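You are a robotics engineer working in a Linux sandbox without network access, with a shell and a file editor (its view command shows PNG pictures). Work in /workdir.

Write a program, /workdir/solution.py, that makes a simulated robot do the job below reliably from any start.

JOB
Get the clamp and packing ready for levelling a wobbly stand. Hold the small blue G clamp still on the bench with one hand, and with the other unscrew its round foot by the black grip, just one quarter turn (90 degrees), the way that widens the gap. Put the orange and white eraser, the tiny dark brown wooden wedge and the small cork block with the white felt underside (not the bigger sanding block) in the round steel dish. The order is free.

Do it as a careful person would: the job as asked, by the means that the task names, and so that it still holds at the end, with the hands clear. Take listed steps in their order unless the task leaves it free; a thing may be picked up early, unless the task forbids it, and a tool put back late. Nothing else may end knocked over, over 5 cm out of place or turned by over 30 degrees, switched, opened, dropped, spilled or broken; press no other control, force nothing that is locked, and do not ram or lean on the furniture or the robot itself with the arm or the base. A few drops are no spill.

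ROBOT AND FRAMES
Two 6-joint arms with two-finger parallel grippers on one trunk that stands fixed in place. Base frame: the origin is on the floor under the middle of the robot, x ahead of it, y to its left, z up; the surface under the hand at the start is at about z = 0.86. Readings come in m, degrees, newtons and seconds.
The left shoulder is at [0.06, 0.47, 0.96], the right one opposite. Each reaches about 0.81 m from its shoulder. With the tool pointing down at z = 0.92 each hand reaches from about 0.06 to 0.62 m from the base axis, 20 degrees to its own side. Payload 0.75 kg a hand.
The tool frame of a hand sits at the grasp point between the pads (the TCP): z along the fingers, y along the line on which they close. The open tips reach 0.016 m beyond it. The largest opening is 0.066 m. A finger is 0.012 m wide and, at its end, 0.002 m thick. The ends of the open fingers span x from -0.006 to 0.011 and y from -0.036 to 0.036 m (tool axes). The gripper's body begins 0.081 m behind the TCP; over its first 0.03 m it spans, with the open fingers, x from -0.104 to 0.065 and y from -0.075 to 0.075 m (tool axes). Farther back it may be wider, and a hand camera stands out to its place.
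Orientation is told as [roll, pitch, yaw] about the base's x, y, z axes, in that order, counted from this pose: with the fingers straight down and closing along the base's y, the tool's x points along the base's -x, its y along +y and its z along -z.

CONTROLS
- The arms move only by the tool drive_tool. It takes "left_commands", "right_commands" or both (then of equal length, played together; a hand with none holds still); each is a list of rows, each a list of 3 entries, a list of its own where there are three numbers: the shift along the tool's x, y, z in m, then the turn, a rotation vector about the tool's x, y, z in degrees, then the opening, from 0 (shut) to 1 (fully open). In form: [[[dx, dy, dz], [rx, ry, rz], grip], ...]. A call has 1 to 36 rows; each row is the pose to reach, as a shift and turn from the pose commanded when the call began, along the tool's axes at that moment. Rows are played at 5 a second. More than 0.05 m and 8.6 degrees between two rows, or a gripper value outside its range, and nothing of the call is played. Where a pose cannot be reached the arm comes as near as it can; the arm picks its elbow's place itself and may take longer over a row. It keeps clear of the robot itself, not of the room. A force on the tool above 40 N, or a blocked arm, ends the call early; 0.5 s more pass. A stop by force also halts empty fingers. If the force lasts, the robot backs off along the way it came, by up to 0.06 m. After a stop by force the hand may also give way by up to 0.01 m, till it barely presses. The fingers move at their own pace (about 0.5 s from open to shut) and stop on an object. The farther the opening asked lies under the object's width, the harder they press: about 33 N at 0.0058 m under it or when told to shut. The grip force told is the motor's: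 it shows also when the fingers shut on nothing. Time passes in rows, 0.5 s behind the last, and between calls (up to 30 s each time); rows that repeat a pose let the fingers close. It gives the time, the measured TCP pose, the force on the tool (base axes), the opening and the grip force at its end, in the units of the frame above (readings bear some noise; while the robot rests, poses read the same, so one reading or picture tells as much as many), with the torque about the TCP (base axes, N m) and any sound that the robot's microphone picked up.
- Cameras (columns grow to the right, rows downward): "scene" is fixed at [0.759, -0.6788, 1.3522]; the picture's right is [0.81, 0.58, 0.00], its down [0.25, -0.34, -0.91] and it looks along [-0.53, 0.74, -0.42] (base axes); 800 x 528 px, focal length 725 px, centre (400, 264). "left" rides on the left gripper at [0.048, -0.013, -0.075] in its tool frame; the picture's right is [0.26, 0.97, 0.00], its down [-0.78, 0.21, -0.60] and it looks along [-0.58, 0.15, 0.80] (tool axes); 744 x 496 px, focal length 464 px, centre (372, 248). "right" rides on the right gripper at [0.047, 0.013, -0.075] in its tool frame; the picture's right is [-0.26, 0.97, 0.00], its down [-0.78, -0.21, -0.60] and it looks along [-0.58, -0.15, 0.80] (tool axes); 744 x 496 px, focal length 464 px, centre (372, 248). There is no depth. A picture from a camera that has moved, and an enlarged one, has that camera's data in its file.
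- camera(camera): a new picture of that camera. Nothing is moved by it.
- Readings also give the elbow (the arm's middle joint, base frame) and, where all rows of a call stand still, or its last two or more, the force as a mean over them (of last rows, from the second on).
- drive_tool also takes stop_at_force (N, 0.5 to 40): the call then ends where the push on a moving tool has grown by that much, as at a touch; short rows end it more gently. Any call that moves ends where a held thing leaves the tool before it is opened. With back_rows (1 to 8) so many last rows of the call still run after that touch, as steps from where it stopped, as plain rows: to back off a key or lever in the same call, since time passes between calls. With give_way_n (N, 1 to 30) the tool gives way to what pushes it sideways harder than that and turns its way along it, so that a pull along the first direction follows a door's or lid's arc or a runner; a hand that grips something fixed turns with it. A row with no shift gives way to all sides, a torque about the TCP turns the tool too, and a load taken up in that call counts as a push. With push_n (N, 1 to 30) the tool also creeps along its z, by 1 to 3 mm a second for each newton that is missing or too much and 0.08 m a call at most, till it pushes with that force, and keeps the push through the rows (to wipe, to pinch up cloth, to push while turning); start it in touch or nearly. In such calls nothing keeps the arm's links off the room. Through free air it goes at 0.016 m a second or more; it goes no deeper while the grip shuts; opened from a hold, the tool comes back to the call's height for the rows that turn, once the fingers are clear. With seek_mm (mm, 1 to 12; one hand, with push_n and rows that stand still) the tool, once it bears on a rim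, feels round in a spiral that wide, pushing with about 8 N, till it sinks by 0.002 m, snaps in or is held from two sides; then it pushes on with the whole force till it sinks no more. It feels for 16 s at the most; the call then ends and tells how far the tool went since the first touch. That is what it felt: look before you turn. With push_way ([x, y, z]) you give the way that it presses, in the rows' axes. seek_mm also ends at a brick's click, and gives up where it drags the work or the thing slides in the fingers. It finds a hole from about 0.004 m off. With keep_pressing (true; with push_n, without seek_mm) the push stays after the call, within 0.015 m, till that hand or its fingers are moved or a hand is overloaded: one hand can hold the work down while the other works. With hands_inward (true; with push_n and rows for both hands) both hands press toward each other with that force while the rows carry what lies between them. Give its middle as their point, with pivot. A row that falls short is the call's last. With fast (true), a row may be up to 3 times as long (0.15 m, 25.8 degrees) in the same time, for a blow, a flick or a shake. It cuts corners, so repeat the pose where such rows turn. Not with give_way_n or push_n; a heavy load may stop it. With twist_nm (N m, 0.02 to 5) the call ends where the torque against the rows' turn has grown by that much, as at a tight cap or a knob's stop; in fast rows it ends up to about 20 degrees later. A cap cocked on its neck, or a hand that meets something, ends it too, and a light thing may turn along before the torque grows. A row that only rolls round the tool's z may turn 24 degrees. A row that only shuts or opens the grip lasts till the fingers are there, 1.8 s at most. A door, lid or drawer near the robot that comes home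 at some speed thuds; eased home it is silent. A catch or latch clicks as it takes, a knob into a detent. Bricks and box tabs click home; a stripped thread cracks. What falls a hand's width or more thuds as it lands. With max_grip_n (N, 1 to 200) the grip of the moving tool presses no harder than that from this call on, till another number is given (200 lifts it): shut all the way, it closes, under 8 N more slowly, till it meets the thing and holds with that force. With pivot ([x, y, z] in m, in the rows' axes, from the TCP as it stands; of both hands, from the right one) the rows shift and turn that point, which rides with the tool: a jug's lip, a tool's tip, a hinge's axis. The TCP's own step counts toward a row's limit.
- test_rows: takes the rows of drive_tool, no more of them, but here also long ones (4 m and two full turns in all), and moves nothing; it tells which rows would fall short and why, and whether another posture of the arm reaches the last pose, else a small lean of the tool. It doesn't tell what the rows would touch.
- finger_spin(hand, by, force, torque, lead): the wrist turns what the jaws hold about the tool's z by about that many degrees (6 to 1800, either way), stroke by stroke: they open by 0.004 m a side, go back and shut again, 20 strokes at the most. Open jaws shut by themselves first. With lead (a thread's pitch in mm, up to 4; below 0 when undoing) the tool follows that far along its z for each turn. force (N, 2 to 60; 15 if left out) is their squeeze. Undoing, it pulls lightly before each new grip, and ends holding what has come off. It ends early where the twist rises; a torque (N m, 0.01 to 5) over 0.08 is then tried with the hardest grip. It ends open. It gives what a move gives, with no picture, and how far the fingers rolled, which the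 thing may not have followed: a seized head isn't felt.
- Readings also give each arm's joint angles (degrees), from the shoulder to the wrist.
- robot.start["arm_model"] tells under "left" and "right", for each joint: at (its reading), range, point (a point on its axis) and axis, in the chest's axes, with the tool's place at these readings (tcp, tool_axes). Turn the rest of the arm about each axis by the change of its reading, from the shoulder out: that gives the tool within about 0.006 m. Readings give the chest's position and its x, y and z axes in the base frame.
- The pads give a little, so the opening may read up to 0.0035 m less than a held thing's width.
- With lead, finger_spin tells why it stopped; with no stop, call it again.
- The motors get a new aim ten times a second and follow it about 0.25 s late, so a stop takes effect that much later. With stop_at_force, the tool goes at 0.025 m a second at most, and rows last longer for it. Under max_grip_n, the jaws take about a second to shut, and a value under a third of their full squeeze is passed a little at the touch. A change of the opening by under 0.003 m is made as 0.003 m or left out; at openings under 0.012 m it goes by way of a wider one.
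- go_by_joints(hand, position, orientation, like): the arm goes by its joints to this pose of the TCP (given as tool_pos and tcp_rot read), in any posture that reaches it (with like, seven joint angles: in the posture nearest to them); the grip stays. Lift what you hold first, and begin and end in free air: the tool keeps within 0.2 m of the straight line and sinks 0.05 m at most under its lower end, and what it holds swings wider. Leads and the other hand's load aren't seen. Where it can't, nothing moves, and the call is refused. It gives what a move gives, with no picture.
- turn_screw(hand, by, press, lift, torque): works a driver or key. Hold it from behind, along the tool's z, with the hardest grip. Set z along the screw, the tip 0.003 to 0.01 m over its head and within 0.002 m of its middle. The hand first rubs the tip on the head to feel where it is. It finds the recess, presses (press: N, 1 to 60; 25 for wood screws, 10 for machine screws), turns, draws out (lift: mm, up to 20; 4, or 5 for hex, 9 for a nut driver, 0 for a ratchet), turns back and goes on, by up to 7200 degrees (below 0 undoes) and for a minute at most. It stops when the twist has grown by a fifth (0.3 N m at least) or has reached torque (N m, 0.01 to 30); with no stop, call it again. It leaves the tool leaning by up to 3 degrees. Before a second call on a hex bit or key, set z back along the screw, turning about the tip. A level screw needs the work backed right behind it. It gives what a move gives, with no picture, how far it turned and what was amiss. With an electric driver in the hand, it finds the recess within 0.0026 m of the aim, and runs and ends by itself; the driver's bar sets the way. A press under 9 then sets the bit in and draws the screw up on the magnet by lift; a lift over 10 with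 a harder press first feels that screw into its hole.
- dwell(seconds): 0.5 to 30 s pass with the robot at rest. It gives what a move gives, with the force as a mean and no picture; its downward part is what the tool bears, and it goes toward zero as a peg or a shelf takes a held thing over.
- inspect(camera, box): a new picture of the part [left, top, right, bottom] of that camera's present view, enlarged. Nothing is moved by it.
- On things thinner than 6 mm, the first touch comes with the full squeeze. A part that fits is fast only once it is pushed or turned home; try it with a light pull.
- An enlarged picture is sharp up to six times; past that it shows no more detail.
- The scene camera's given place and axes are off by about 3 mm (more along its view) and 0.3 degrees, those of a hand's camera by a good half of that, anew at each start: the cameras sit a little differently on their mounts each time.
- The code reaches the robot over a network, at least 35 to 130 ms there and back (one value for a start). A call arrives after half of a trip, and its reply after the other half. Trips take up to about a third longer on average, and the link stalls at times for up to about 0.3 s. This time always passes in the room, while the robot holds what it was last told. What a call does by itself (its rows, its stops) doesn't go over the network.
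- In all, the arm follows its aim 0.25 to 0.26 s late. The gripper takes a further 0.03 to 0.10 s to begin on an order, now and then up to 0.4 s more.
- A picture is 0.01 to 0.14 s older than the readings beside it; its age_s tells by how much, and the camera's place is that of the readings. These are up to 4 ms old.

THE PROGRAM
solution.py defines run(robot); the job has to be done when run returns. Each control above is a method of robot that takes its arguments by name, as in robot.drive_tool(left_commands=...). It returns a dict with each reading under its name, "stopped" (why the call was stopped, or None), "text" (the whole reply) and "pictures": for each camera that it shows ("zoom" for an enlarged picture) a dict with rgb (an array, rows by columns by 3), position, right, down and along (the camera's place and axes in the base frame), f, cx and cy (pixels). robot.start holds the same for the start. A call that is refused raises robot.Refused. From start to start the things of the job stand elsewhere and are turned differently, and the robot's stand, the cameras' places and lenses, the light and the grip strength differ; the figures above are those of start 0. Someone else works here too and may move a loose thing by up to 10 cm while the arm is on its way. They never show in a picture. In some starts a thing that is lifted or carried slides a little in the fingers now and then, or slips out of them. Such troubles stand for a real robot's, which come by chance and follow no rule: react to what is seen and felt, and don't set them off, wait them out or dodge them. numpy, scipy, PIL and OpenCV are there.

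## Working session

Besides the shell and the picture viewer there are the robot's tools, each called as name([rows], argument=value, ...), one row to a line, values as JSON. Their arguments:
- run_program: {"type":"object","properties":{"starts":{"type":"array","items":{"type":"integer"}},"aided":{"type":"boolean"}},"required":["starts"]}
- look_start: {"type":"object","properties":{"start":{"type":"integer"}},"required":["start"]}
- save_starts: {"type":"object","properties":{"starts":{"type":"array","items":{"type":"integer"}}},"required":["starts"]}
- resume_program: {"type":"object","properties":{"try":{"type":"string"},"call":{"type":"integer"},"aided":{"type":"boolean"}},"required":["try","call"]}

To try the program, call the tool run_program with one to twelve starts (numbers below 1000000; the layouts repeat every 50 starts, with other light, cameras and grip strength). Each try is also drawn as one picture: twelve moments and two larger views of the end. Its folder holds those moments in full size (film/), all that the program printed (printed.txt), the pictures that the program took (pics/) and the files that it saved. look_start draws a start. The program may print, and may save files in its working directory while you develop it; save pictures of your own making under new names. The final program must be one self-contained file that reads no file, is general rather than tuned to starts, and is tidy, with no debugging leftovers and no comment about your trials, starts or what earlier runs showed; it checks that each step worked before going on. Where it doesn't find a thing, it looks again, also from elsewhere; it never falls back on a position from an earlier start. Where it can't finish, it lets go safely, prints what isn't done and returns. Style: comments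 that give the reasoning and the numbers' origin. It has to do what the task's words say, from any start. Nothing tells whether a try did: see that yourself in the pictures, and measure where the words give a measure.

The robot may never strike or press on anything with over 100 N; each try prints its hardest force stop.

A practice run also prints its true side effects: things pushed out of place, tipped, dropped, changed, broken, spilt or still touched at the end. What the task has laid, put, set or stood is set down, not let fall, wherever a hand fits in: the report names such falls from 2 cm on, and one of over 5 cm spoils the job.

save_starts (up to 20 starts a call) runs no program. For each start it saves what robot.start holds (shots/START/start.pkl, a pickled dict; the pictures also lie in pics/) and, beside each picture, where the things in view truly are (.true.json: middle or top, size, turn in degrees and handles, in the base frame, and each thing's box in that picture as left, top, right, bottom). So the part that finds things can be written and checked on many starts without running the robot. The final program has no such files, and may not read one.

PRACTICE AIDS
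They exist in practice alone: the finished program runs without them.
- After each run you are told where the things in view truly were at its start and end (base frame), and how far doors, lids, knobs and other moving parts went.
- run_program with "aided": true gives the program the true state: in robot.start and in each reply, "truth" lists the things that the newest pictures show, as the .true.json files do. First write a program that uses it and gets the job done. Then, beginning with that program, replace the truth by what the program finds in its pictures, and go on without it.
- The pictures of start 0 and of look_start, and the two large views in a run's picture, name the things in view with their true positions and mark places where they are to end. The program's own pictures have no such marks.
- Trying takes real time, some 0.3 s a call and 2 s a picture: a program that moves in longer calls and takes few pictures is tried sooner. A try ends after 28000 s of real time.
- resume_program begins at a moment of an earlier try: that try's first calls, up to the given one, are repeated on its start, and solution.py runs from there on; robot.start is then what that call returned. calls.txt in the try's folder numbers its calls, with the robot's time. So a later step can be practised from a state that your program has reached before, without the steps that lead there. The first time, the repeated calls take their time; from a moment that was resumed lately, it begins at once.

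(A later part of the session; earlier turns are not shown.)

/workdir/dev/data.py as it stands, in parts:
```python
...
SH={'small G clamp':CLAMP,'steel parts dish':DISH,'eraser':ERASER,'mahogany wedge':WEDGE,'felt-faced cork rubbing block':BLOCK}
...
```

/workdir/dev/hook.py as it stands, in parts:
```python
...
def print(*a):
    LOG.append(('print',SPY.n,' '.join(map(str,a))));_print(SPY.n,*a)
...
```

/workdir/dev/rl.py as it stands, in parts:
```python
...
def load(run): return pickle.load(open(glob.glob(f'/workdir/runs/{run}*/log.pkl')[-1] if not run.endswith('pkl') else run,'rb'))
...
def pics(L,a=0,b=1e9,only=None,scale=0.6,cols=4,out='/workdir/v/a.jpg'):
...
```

run_program(starts=[0,8,19], aided=true)

```text
start 0: the program ran to its end; ended at 293 s after 180 calls; force stops 0; side effects: none; picture: runs/009_start0/film.png
truly, at the start (base frame, m): small G clamp middle [0.415, 0.012, 0.872], turned -90.0 degrees; small G clamp screw middle [0.39, -0.084, 0.872], turned to 0.0 degrees (shut -4320.0, open 2880.0); eraser middle [0.559, 0.183, 0.866], turned -162.0 degrees; steel parts dish middle [0.55, -0.026, 0.881], turned -171.0 degrees; mahogany wedge middle [0.481, 0.371, 0.87], turned 148.0 degrees; felt-faced cork rubbing block middle [0.338, -0.262, 0.876], turned -141.0 degrees; small G clamp pad middle [0.39, 0.011, 0.872], slid to 0.0 (shut -0.036, open 0.024); maple headstock veneer middle [0.595, -0.22, 0.861], turned -93.0 degrees; middle bench drawer middle [0.453, -0.2, 0.731], slid to 0.0 (shut 0.0, open 0.34)
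truly, at the end (base frame, m): small G clamp middle [0.417, 0.011, 0.872], turned -90.0 degrees; small G clamp screw middle [0.391, -0.086, 0.872], turned to 87.3 degrees (shut -4320.0, open 2880.0); eraser middle [0.534, -0.059, 0.88], turned 156.0 degrees; steel parts dish middle [0.55, -0.026, 0.881], turned -171.0 degrees; mahogany wedge middle [0.582, -0.004, 0.884], turned 110.0 degrees; felt-faced cork rubbing block middle [0.534, -0.012, 0.89], turned -179.0 degrees; slotted rosewood fingerboard middle [0.31, 0.55, 0.863], turned -90.0 degrees; mahogany block middle [0.6, 0.51, 0.872], turned -116.0 degrees; caliper slider middle [0.584, -0.589, 0.867], slid to -0.0 (shut 0.0, open 0.11); maple headstock veneer middle [0.595, -0.22, 0.861], turned -93.0 degrees; cavity cover template middle [0.544, -0.65, 0.862], turned -90.0 degrees; vernier caliper middle [0.562, -0.642, 0.866], turned -106.0 degrees; black pickup bobbin middle [0.67, 0.38, 0.867], turned -74.0 degrees; maple block middle [0.595, 0.65, 0.872], turned -73.0 degrees
truly, parts that move: small G clamp screw turns from -4320 (shut) to 2880 (open) degrees: 0 at the start, -0.1 to 87.3 on the way, 87.3 at the end; small G clamp pad slides from -36 (shut) to 24 (open) mm: 0 at the start, 0 to 0.7 on the way, 0.7 at the end; middle bench drawer slides from 0 (shut) to 340 (open) mm: 0 at the start, 0 to 0 on the way, 0 at the end; caliper slider slides from 0 (shut) to 110 (open) mm: -0 at the start, -0 to -0 on the way, -0 at the end; winder speed dial turns from 0 (shut) to 180 (open) degrees: 0 at the start, 0 to 0 on the way, 0 at the end; counter reset key slides from 0 (shut) to 2 (open) mm: -0 at the start, -0 to -0 on the way, -0 at the end; glue pot dial turns from 0 (shut) to 180 (open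) degrees: 0 at the start, 0 to 0 on the way, 0 at the end
40 the wedge has moved
calls 180 sim 293 real 486

start 8: the program ran to its end; ended at 302 s after 190 calls; force stops 0; side effects: none; picture: runs/009_start8/film.png
truly, at the start (base frame, m): small G clamp middle [0.415, -0.038, 0.872], turned -90.0 degrees; small G clamp screw middle [0.39, -0.134, 0.872], turned to 0.0 degrees (shut -4320.0, open 2880.0); eraser middle [0.538, 0.065, 0.866], turned -83.0 degrees; steel parts dish middle [0.55, -0.088, 0.881], turned -81.0 degrees; mahogany wedge middle [0.424, 0.33, 0.87], turned -133.0 degrees; felt-faced cork rubbing block middle [0.323, -0.154, 0.876], turned -64.0 degrees; small G clamp pad middle [0.39, -0.039, 0.872], slid to 0.0 (shut -0.036, open 0.024); maple headstock veneer middle [0.595, -0.27, 0.861], turned -93.0 degrees
truly, at the end (base frame, m): small G clamp middle [0.416, -0.039, 0.872], turned -91.0 degrees; small G clamp screw middle [0.39, -0.136, 0.872], turned to 90.7 degrees (shut -4320.0, open 2880.0); eraser middle [0.586, -0.069, 0.88], turned -62.0 degrees; steel parts dish middle [0.55, -0.088, 0.881], turned -81.0 degrees; mahogany wedge middle [0.546, -0.059, 0.884], turned 128.0 degrees; felt-faced cork rubbing block middle [0.549, -0.113, 0.89], turned 177.0 degrees; slotted rosewood fingerboard middle [0.31, 0.5, 0.863], turned -90.0 degrees; maple headstock veneer middle [0.595, -0.27, 0.861], turned -93.0 degrees; small G clamp pad middle [0.391, -0.041, 0.872], slid to 0.0008 (shut -0.036, open 0.024); caliper slider middle [0.584, -0.639, 0.867], slid to -0.0 (shut 0.0, open 0.11); black pickup bobbin middle [0.67, 0.33, 0.867], turned -74.0 degrees; cavity cover template middle [0.544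, -0.7, 0.862], turned -90.0 degrees
truly, parts that move: small G clamp screw turns from -4320 (shut) to 2880 (open) degrees: 0 at the start, -0.2 to 90.7 on the way, 90.7 at the end; small G clamp pad slides from -36 (shut) to 24 (open) mm: 0 at the start, 0 to 0.8 on the way, 0.8 at the end; caliper slider slides from 0 (shut) to 110 (open) mm: -0 at the start, -0 to -0 on the way, -0 at the end; glue pot dial turns from 0 (shut) to 180 (open) degrees: 0 at the start, 0 to 0 on the way, 0 at the end; drill table clamp turns from 0 (shut) to 95 (open) degrees: 95 at the start, 95 to 95 on the way, 95 at the end; middle bench drawer slides from 0 (shut) to 340 (open) mm: 0 at the start, 0 to 0 on the way, 0 at the end
75 the cork block has met something on its way down
calls 190 sim 302 real 512

start 19: the program ran to its end; ended at 311 s after 197 calls; force stops 6, the hardest at 40 N; side effects: none; picture: runs/009_start19/film.png
truly, at the start (base frame, m): small G clamp middle [0.459, 0.076, 0.872], turned -64.0 degrees; small G clamp screw middle [0.478, -0.021, 0.872], turned to 0.0 degrees (shut -4320.0, open 2880.0); eraser middle [0.618, 0.207, 0.866], turned 72.0 degrees; steel parts dish middle [0.6, 0.04, 0.881], turned -90.0 degrees; mahogany wedge middle [0.433, 0.228, 0.87], turned 130.0 degrees; felt-faced cork rubbing block middle [0.328, -0.154, 0.876], turned 174.0 degrees; small G clamp pad middle [0.437, 0.064, 0.872], slid to 0.0 (shut -0.036, open 0.024); middle bench drawer middle [0.503, -0.15, 0.731], slid to 0.0 (shut 0.0, open 0.34); maple headstock veneer middle [0.645, -0.17, 0.861], turned -93.0 degrees
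truly, at the end (base frame, m): small G clamp middle [0.458, 0.074, 0.872], turned -65.0 degrees; small G clamp screw middle [0.477, -0.024, 0.872], turned to 89.7 degrees (shut -4320.0, open 2880.0); eraser middle [0.599, 0.001, 0.88], turned 170.0 degrees; steel parts dish middle [0.6, 0.04, 0.881], turned -90.0 degrees; mahogany wedge middle [0.639, 0.051, 0.884], turned 120.0 degrees; felt-faced cork rubbing block middle [0.582, 0.054, 0.89], turned -158.0 degrees; slotted rosewood fingerboard middle [0.36, 0.6, 0.863], turned -90.0 degrees; cavity cover template middle [0.594, -0.6, 0.862], turned -90.0 degrees; caliper slider middle [0.634, -0.539, 0.867], slid to -0.0 (shut 0.0, open 0.11); small G clamp pad middle [0.436, 0.061, 0.872], slid to 0.0007 (shut -0.036, open 0.024); vernier caliper middle [0.612, -0.592, 0.866], turned -106.0 degrees; mahogany block middle [0.65, 0.56, 0.872], turned -116.0 degrees
truly, parts that move: small G clamp screw turns from -4320 (shut) to 2880 (open) degrees: 0 at the start, 0 to 89.7 on the way, 89.7 at the end; small G clamp pad slides from -36 (shut) to 24 (open) mm: 0 at the start, 0 to 0.7 on the way, 0.7 at the end; middle bench drawer slides from 0 (shut) to 340 (open) mm: 0 at the start, 0 to 0 on the way, 0 at the end; caliper slider slides from 0 (shut) to 110 (open) mm: -0 at the start, -0 to -0 on the way, -0 at the end; winder speed dial turns from 0 (shut) to 180 (open) degrees: 0 at the start, 0 to 0 on the way, 0 at the end; counter reset key slides from 0 (shut) to 2 (open) mm: -0 at the start, -0 to -0 on the way, -0 at the end; drill table clamp turns from 0 (shut) to 95 (open) degrees: 95 at the start, 95 to 95 on the way, 95 at the end
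15 the eraser is out of sight
calls 197 sim 311 real 511
```

```bash
cd /workdir; cp solution.py dev/sol_009.py; python dev/rl.py 009_start0 100 180 | cut -c1-150 | grep -v "settle"; for s in 8 19; do python dev/rl.py 009_start$s | grep -E "angle |stroke|r grip 0|STOP" | cut -c1-120 | tail -22; done; python - <<'E'
import sys;sys.path.insert(0,'dev')
from rl import *
L=load('009_start0');pics(L,105,150,scale=0.6,cols=4)
E
```

```text
101 l grip 31.6 -> 31.9 F 0.1 [7.5, -10.4, -2.6]
102 l approach/straight 4 to [385.  58. 913.] err [-1.   0.4  0.3] 0.4
105 l approach/straight 4 to [399.  58. 886.] err [-0.4 -0.1 -0.3] 0.2
106 l grip 0.0 -> 15.7 F 33.3 [-5.7, 5.5, 4.1]
107 l unscrew/hold_clamp 1 to [399.  58. 883.] err [0.2 0.  2. ] 0.1
108 r unscrew/swing 13 to [ 406. -149.  990.] err [ 0.4  0.4 -0.3] 0.3
109 r unscrew/straight 4 to [ 406. -149.  950.] err [ 0.2 -0.2  0.9] 0.5
110 angle -0.38636284749860295 truth 0.0
110 grip {'expected': 0.0, 'angle': -0.39}
110 stroke {'by': 22.5, 'roll': -7.89, 'lean': 25.0, 'cost': 0.39}
111 r approach/swing 2 to [ 406. -149.  950.] err [-0.1  0.8 -0.8] 0.4
113 r grip 31.0 -> 30.8 F 0.2 [10.5, 6.5, -1.8]
114 r approach/straight 4 to [ 401. -124.  912.] err [0.7 0.3 0.2] 0.2
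116 r approach/straight 4 to [ 398. -107.  887.] err [0.8 0.7 0.3] 0.5
117 r grip 0.0 -> 19.2 F 33.1 [-4.1, -5.3, 3.5]
118 r <lambda>/unscrew 8 to [ 392. -107.  887.] err [ 2.1 -2.  -0.3] 0.9
119 r grip 27.9 -> 27.8 F 0.0 [9.8, 7.9, -4.5]
120 r withdraw/straight 7 to [ 376. -151.  949.] err [ 0.3 -0.6  1.4] 0.3
121 r grip 66.0 -> 65.8 F 0.3 [9.6, 8.9, -3.1]
122 angle 17.60664872185675 truth 16.3
122 grip {'expected': 22.11, 'angle': 17.61}
122 stroke {'by': 24.0, 'roll': -19.89, 'lean': 25.0, 'cost': 0.53}
123 r approach/swing 7 to [ 422. -149.  946.] err [ 0.2 -0.3 -0.5] 0.3
125 r grip 31.0 -> 30.8 F 0.1 [-11.7, -5.6, -1.2]
126 r approach/straight 4 to [ 409. -124.  910.] err [ 0.5 -0.3  0.5] 0.2
128 r approach/straight 4 to [ 401. -107.  886.] err [0.4 0.4 0.3] 0.3
129 r grip 0.0 -> 19.1 F 33.1 [8.8, 2.4, 10.1]
130 r <lambda>/unscrew 8 to [ 394. -107.  887.] err [ 2.7 -2.  -1.5] 1.4
131 r grip 28.0 -> 27.9 F 0.1 [13.7, 9.4, -1.7]
132 r withdraw/straight 7 to [ 390. -150.  950.] err [-0.8 -0.7 -0.4] 0.6
133 r grip 66.0 -> 66.0 F 0.0 [4.8, 4.5, -5.4]
134 angle 45.036373894394956 truth 45.3
134 grip {'expected': 41.61, 'angle': 45.04}
134 stroke {'by': 22.29, 'roll': -7.46, 'lean': 25.0, 'cost': 0.39}
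135 r approach/swing 2 to [ 406. -149.  950.] err [-1.1 -0.6 -0.5] 0.3
137 r grip 31.0 -> 30.9 F 0.2 [-12.9, -5.8, -2.9]
138 r approach/straight 4 to [ 401. -124.  912.] err [ 1.7 -0.   1.4] 0.2
140 r approach/straight 4 to [ 398. -107.  887.] err [0.1 1.  1.8] 0.5
143 r grip 0.0 -> 19.2 F 32.8 [-4.7, -2.0, 0.8]
144 r <lambda>/unscrew 8 to [ 392. -107.  887.] err [ 3.2 -4.2 -1.6] 0.9
145 r grip 27.9 -> 27.8 F 0.1 [10.1, 9.2, -2.8]
146 r withdraw/straight 7 to [ 375. -150.  947.] err [-1.  -0.1 -1.2] 0.5
147 r grip 66.0 -> 65.8 F 0.0 [5.9, 6.3, -3.4]
148 angle 62.72185613661456 truth 61.7
148 grip {'expected': 67.33, 'angle': 62.72}
148 stroke {'by': 13.45, 'roll': -19.78, 'lean': 25.0, 'cost': 0.52}
149 r approach/swing 7 to [ 422. -149.  946.] err [0.1 0.7 0.4] 0.6
151 r grip 31.0 -> 30.8 F 0.1 [-15.2, -7.1, -3.2]
152 r approach/straight 4 to [ 409. -124.  910.] err [-0.5  1.3 -1.8] 0.1
154 r approach/straight 4 to [ 401. -107.  886.] err [ 0.7 -0.   0.2] 0.4
155 r grip 0.0 -> 19.6 F 32.9 [0.9, -0.7, 6.1]
156 r <lambda>/unscrew 8 to [ 397. -107.  887.] err [ 1.4 -0.9 -1.2] 0.9
157 r grip 28.5 -> 28.5 F 0.0 [15.1, 9.5, -2.5]
158 r withdraw/straight 7 to [ 405. -150.  948.] err [ 0.2 -0.6 -2.2] 0.5
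159 r grip 66.0 -> 65.5 F 0.1 [6.6, 3.4, -4.8]
160 angle 80.14053894220837 truth 75.6
160 grip {'expected': 76.17, 'angle': 80.14}
160 stroke {'by': 9.47, 'roll': -9.86, 'lean': 25.0, 'cost': 0.01}
161 r approach/swing 2 to [ 409. -149.  949.] err [ 0.6 -0.1  0.1] 0.3
163 r grip 31.0 -> 31.5 F 0.0 [-2.4, -3.5, 1.5]
164 r approach/straight 4 to [ 402. -124.  912.] err [ 0.4 -1.1  2.5] 0.4
167 r approach/straight 4 to [ 398. -107.  887.] err [-1.4 -0.6 -3. ] 0.8
169 r grip 0.0 -> 19.2 F 33.4 [11.1, 8.8, -0.7]
170 r <lambda>/unscrew 8 to [ 396. -107.  887.] err [ 1.8 -0.   0.1] 0.5
171 r grip 28.0 -> 27.9 F 0.2 [11.3, 8.9, -3.7]
172 r withdraw/straight 7 to [ 397. -149.  953.] err [0.8 1.1 2.3] 0.3
173 r grip 66.0 -> 66.0 F 0.1 [5.1, 4.5, -4.8]
174 angle 87.51254463261337 truth 87.3
174 grip {'expected': 89.61, 'angle': 87.51}
175 r park/swing 13 to [ 290. -400. 1080.] err [1.9 2.6 1.7] 0.7
176 l grip 24.7 -> 24.7 F 0.2 [-1.9, 4.6, -1.5]
177 l withdraw/straight 7 to [364.  57. 952.] err [ 0.1 -0.3  1.2] 0.1
178 l hover/swing 10 to [ 462.   41. 1007.] err [ 0.5  0.2 -1.3] 0.4
179 in dish cork block {'merit': 0.7, 'due': 1.0}
179 in dish wedge {'merit': 0.82, 'due': 1.0}
179 in dish eraser {'merit': 0.55, 'due': 1.0}
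180 l park/swing 18 to [ 290.  400. 1080.] err [ 1.   0.3 -0.2] 0.2
68 r grip 0.0 -> 44.0 F 32.1 [4.5, 3.1, 8.9]
94 r grip 0.0 -> 44.0 F 32.3 [4.7, 3.1, 8.7]
119 angle 1.2638702534518451 truth 0.0
119 stroke {'by': 22.5, 'roll': -6.24, 'lean': 25.0, 'cost': 0.42}
127 r grip 0.0 -> 19.0 F 31.6 [-2.5, -3.7, 4.1]
132 angle 19.800532462963076 truth 18.6
132 stroke {'by': 23.82, 'roll': -17.7, 'lean': 25.0, 'cost': 0.45}
141 r grip 0.0 -> 19.3 F 32.6 [2.2, 1.2, 5.7]
146 angle 44.100703983944044 truth 44.5
146 stroke {'by': 23.58, 'roll': -8.4, 'lean': 25.0, 'cost': 0.41}
154 r grip 0.0 -> 19.3 F 32.1 [-1.6, -0.6, 4.0]
159 angle 63.967413690104834 truth 63.2
159 stroke {'by': 13.65, 'roll': -18.53, 'lean': 25.0, 'cost': 0.48}
166 r grip 0.0 -> 19.3 F 32.1 [0.7, -0.7, 5.4]
171 angle 77.36772833777499 truth 77.0
171 stroke {'by': 13.9, 'roll': -12.63, 'lean': 25.0, 'cost': 0.03}
178 r grip 0.0 -> 18.8 F 31.8 [5.5, 0.2, 7.5]
183 angle 90.13336877511782 truth 90.7
17 STOP time: 38.1
38 STOP time: 72.5
71 STOP time: 121.6
72 STOP time: 123.1
92 r grip 0.0 -> 43.9 F 26.1 [-3.8, -6.4, 4.0]
123 angle -0.004903798031381967 truth 0.0
123 stroke {'by': 22.5, 'roll': -0.0, 'lean': 30.0, 'cost': 0.75}
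134 STOP time: 221.1
136 r grip 0.0 -> 18.9 F 25.8 [7.8, 6.9, -0.4]
137 STOP time: 224.4
142 angle 21.581287360694006 truth 21.8
142 stroke {'by': 22.8, 'roll': 6.58, 'lean': 20.0, 'cost': 1.87}
155 r grip 0.0 -> 20.1 F 25.7 [9.5, 7.3, 7.6]
160 angle 41.796363631894934 truth 43.1
160 stroke {'by': 24.1, 'roll': 4.3, 'lean': 20.0, 'cost': 1.35}
171 r grip 0.0 -> 19.4 F 25.9 [28.7, 24.0, -0.3]
176 angle 66.66032898524935 truth 67.3
176 stroke {'by': 23.33, 'roll': 6.66, 'lean': 20.0, 'cost': 2.01}
185 r grip 0.0 -> 20.1 F 25.8 [20.7, 16.4, 0.0]
190 angle 87.2221644258549 truth 89.7
```

View /workdir/v/a.jpg

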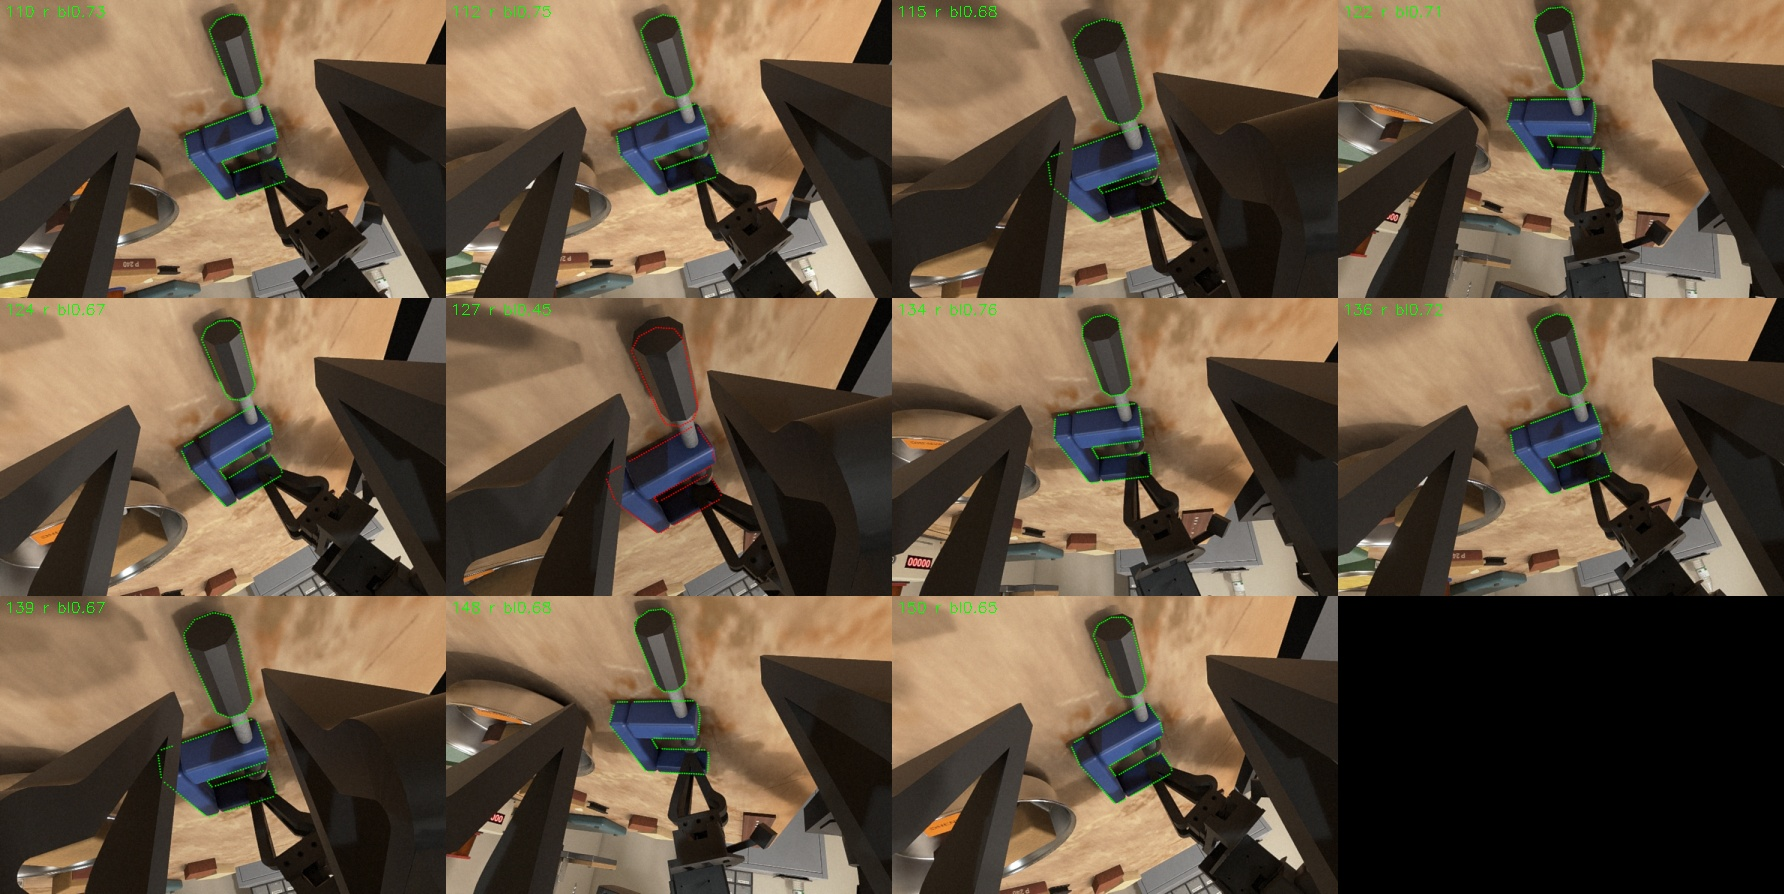

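```bash
cd /workdir; python dev/rl.py 009_start8 20 100 | grep -E "place|down|in hand|in dish|met" | cut -c1-150; cat > dev/t1.py <<'E'
from rl import *
ims=[]
for run,a,b in (('009_start0',33,45),('009_start8',50,80),('009_start19',11,32)):
    L=load(run);pics(L,a,b,lambda e:e[2]!='scene',scale=0.5,cols=6,out='v/b.png');ims.append(cv2.imread('v/b.png'))
    if run=='009_start0':
        for e in L:
            if e[0]=='pic' and 33<=e[1]<=45: print(e[1],[(t['centre'],t['yaw']) for t in e[4] if 'wedge' in t['name']])
    if run=='009_start8':
        for e in L:
            if e[0]=='pic' and e[1] in range(50,82) and 'check_dish' in e[5]: print(e[1],[(t['name'][:6],t['centre'],t['yaw']) for t in e[4] if t['name'] in SH])
cv2.imwrite('v/a.jpg',np.concatenate(ims,0))
E
python dev/t1.py
```

```text
20 in hand eraser {'merit': 0.36, 'visible': 0.56, 'change': 9.5, 'angle': 19.68}
23 in hand eraser {'merit': 0.44, 'visible': 0.77, 'change': 26.1, 'angle': 2.36}
23 place eraser {'cost': 3.74, 'lying': [581.0, -64.0, 874.0], 'dish': [554.0, -91.0, 860.0]}
25 down eraser {'at': [587.0, -70.0, 887.0]}
30 in dish cork block {'merit': 0.0, 'due': 0.0}
30 in dish wedge {'merit': 0.0, 'due': 0.0}
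30 in dish eraser {'merit': 0.52, 'due': 1.0}
32 place wedge {'cost': 0.96, 'lying': [549.0, -64.0, 874.0], 'dish': [549.0, -91.0, 860.0]}
45 in hand wedge {'merit': 0.91, 'visible': 0.61, 'change': 1.4, 'angle': 0.92}
48 in hand wedge {'merit': 0.65, 'visible': 0.63, 'change': 1.3, 'angle': 1.73}
48 place wedge {'cost': 0.83, 'lying': [549.0, -64.0, 874.0], 'dish': [549.0, -91.0, 860.0]}
50 down wedge {'at': [552.0, -63.0, 884.0]}
55 in dish cork block {'merit': 0.0, 'due': 0.0}
55 in dish wedge {'merit': 0.41, 'due': 1.0}
55 in dish eraser {'merit': 0.52, 'due': 1.0}
58 place cork block {'cost': 4.87, 'lying': [521.0, -110.0, 874.0], 'dish': [548.0, -92.0, 860.0]}
70 in hand cork block {'merit': 0.84, 'visible': 0.65, 'change': 0.7, 'angle': 1.06}
73 in hand cork block {'merit': 0.9, 'visible': 0.65, 'change': 0.3, 'angle': 0.31}
73 place cork block {'cost': 4.81, 'lying': [521.0, -110.0, 874.0], 'dish': [548.0, -92.0, 860.0]}
75 the cork block has met something on its way down
82 in dish cork block {'merit': 0.0, 'due': 0.0}
82 in dish wedge {'merit': 0.9, 'due': 1.0}
82 in dish eraser {'merit': 0.79, 'due': 1.0}
84 place cork block {'cost': 0.52, 'lying': [548.0, -111.0, 874.0], 'dish': [548.0, -84.0, 860.0]}
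96 in hand cork block {'merit': 0.81, 'visible': 0.68, 'change': 0.3, 'angle': 0.87}
99 in hand cork block {'merit': 0.86, 'visible': 0.66, 'change': 2.5, 'angle': 1.34}
99 place cork block {'cost': 0.47, 'lying': [548.0, -111.0, 874.0], 'dish': [548.0, -84.0, 860.0]}
33 [([0.481, 0.371, 0.87], 148.0)]
35 [([0.481, 0.371, 0.87], 148.0)]
37 [([0.481, 0.371, 0.87], 148.0)]
38 [([0.481, 0.371, 0.87], 148.0)]
40 [([0.476, 0.318, 0.87], 137.0)]
43 [([0.476, 0.318, 0.87], 137.0)]
45 [([0.476, 0.318, 0.87], 137.0)]
55 [('small ', [0.415, -0.038, 0.872], -90.0), ('eraser', [0.586, -0.069, 0.88], -62.0), ('steel ', [0.55, -0.088, 0.881], -81.0), ('mahoga', [0.54, -0.066, 0.884], 128.0), ('felt-f', [0.323, -0.154, 0.876], -64.0)]
```

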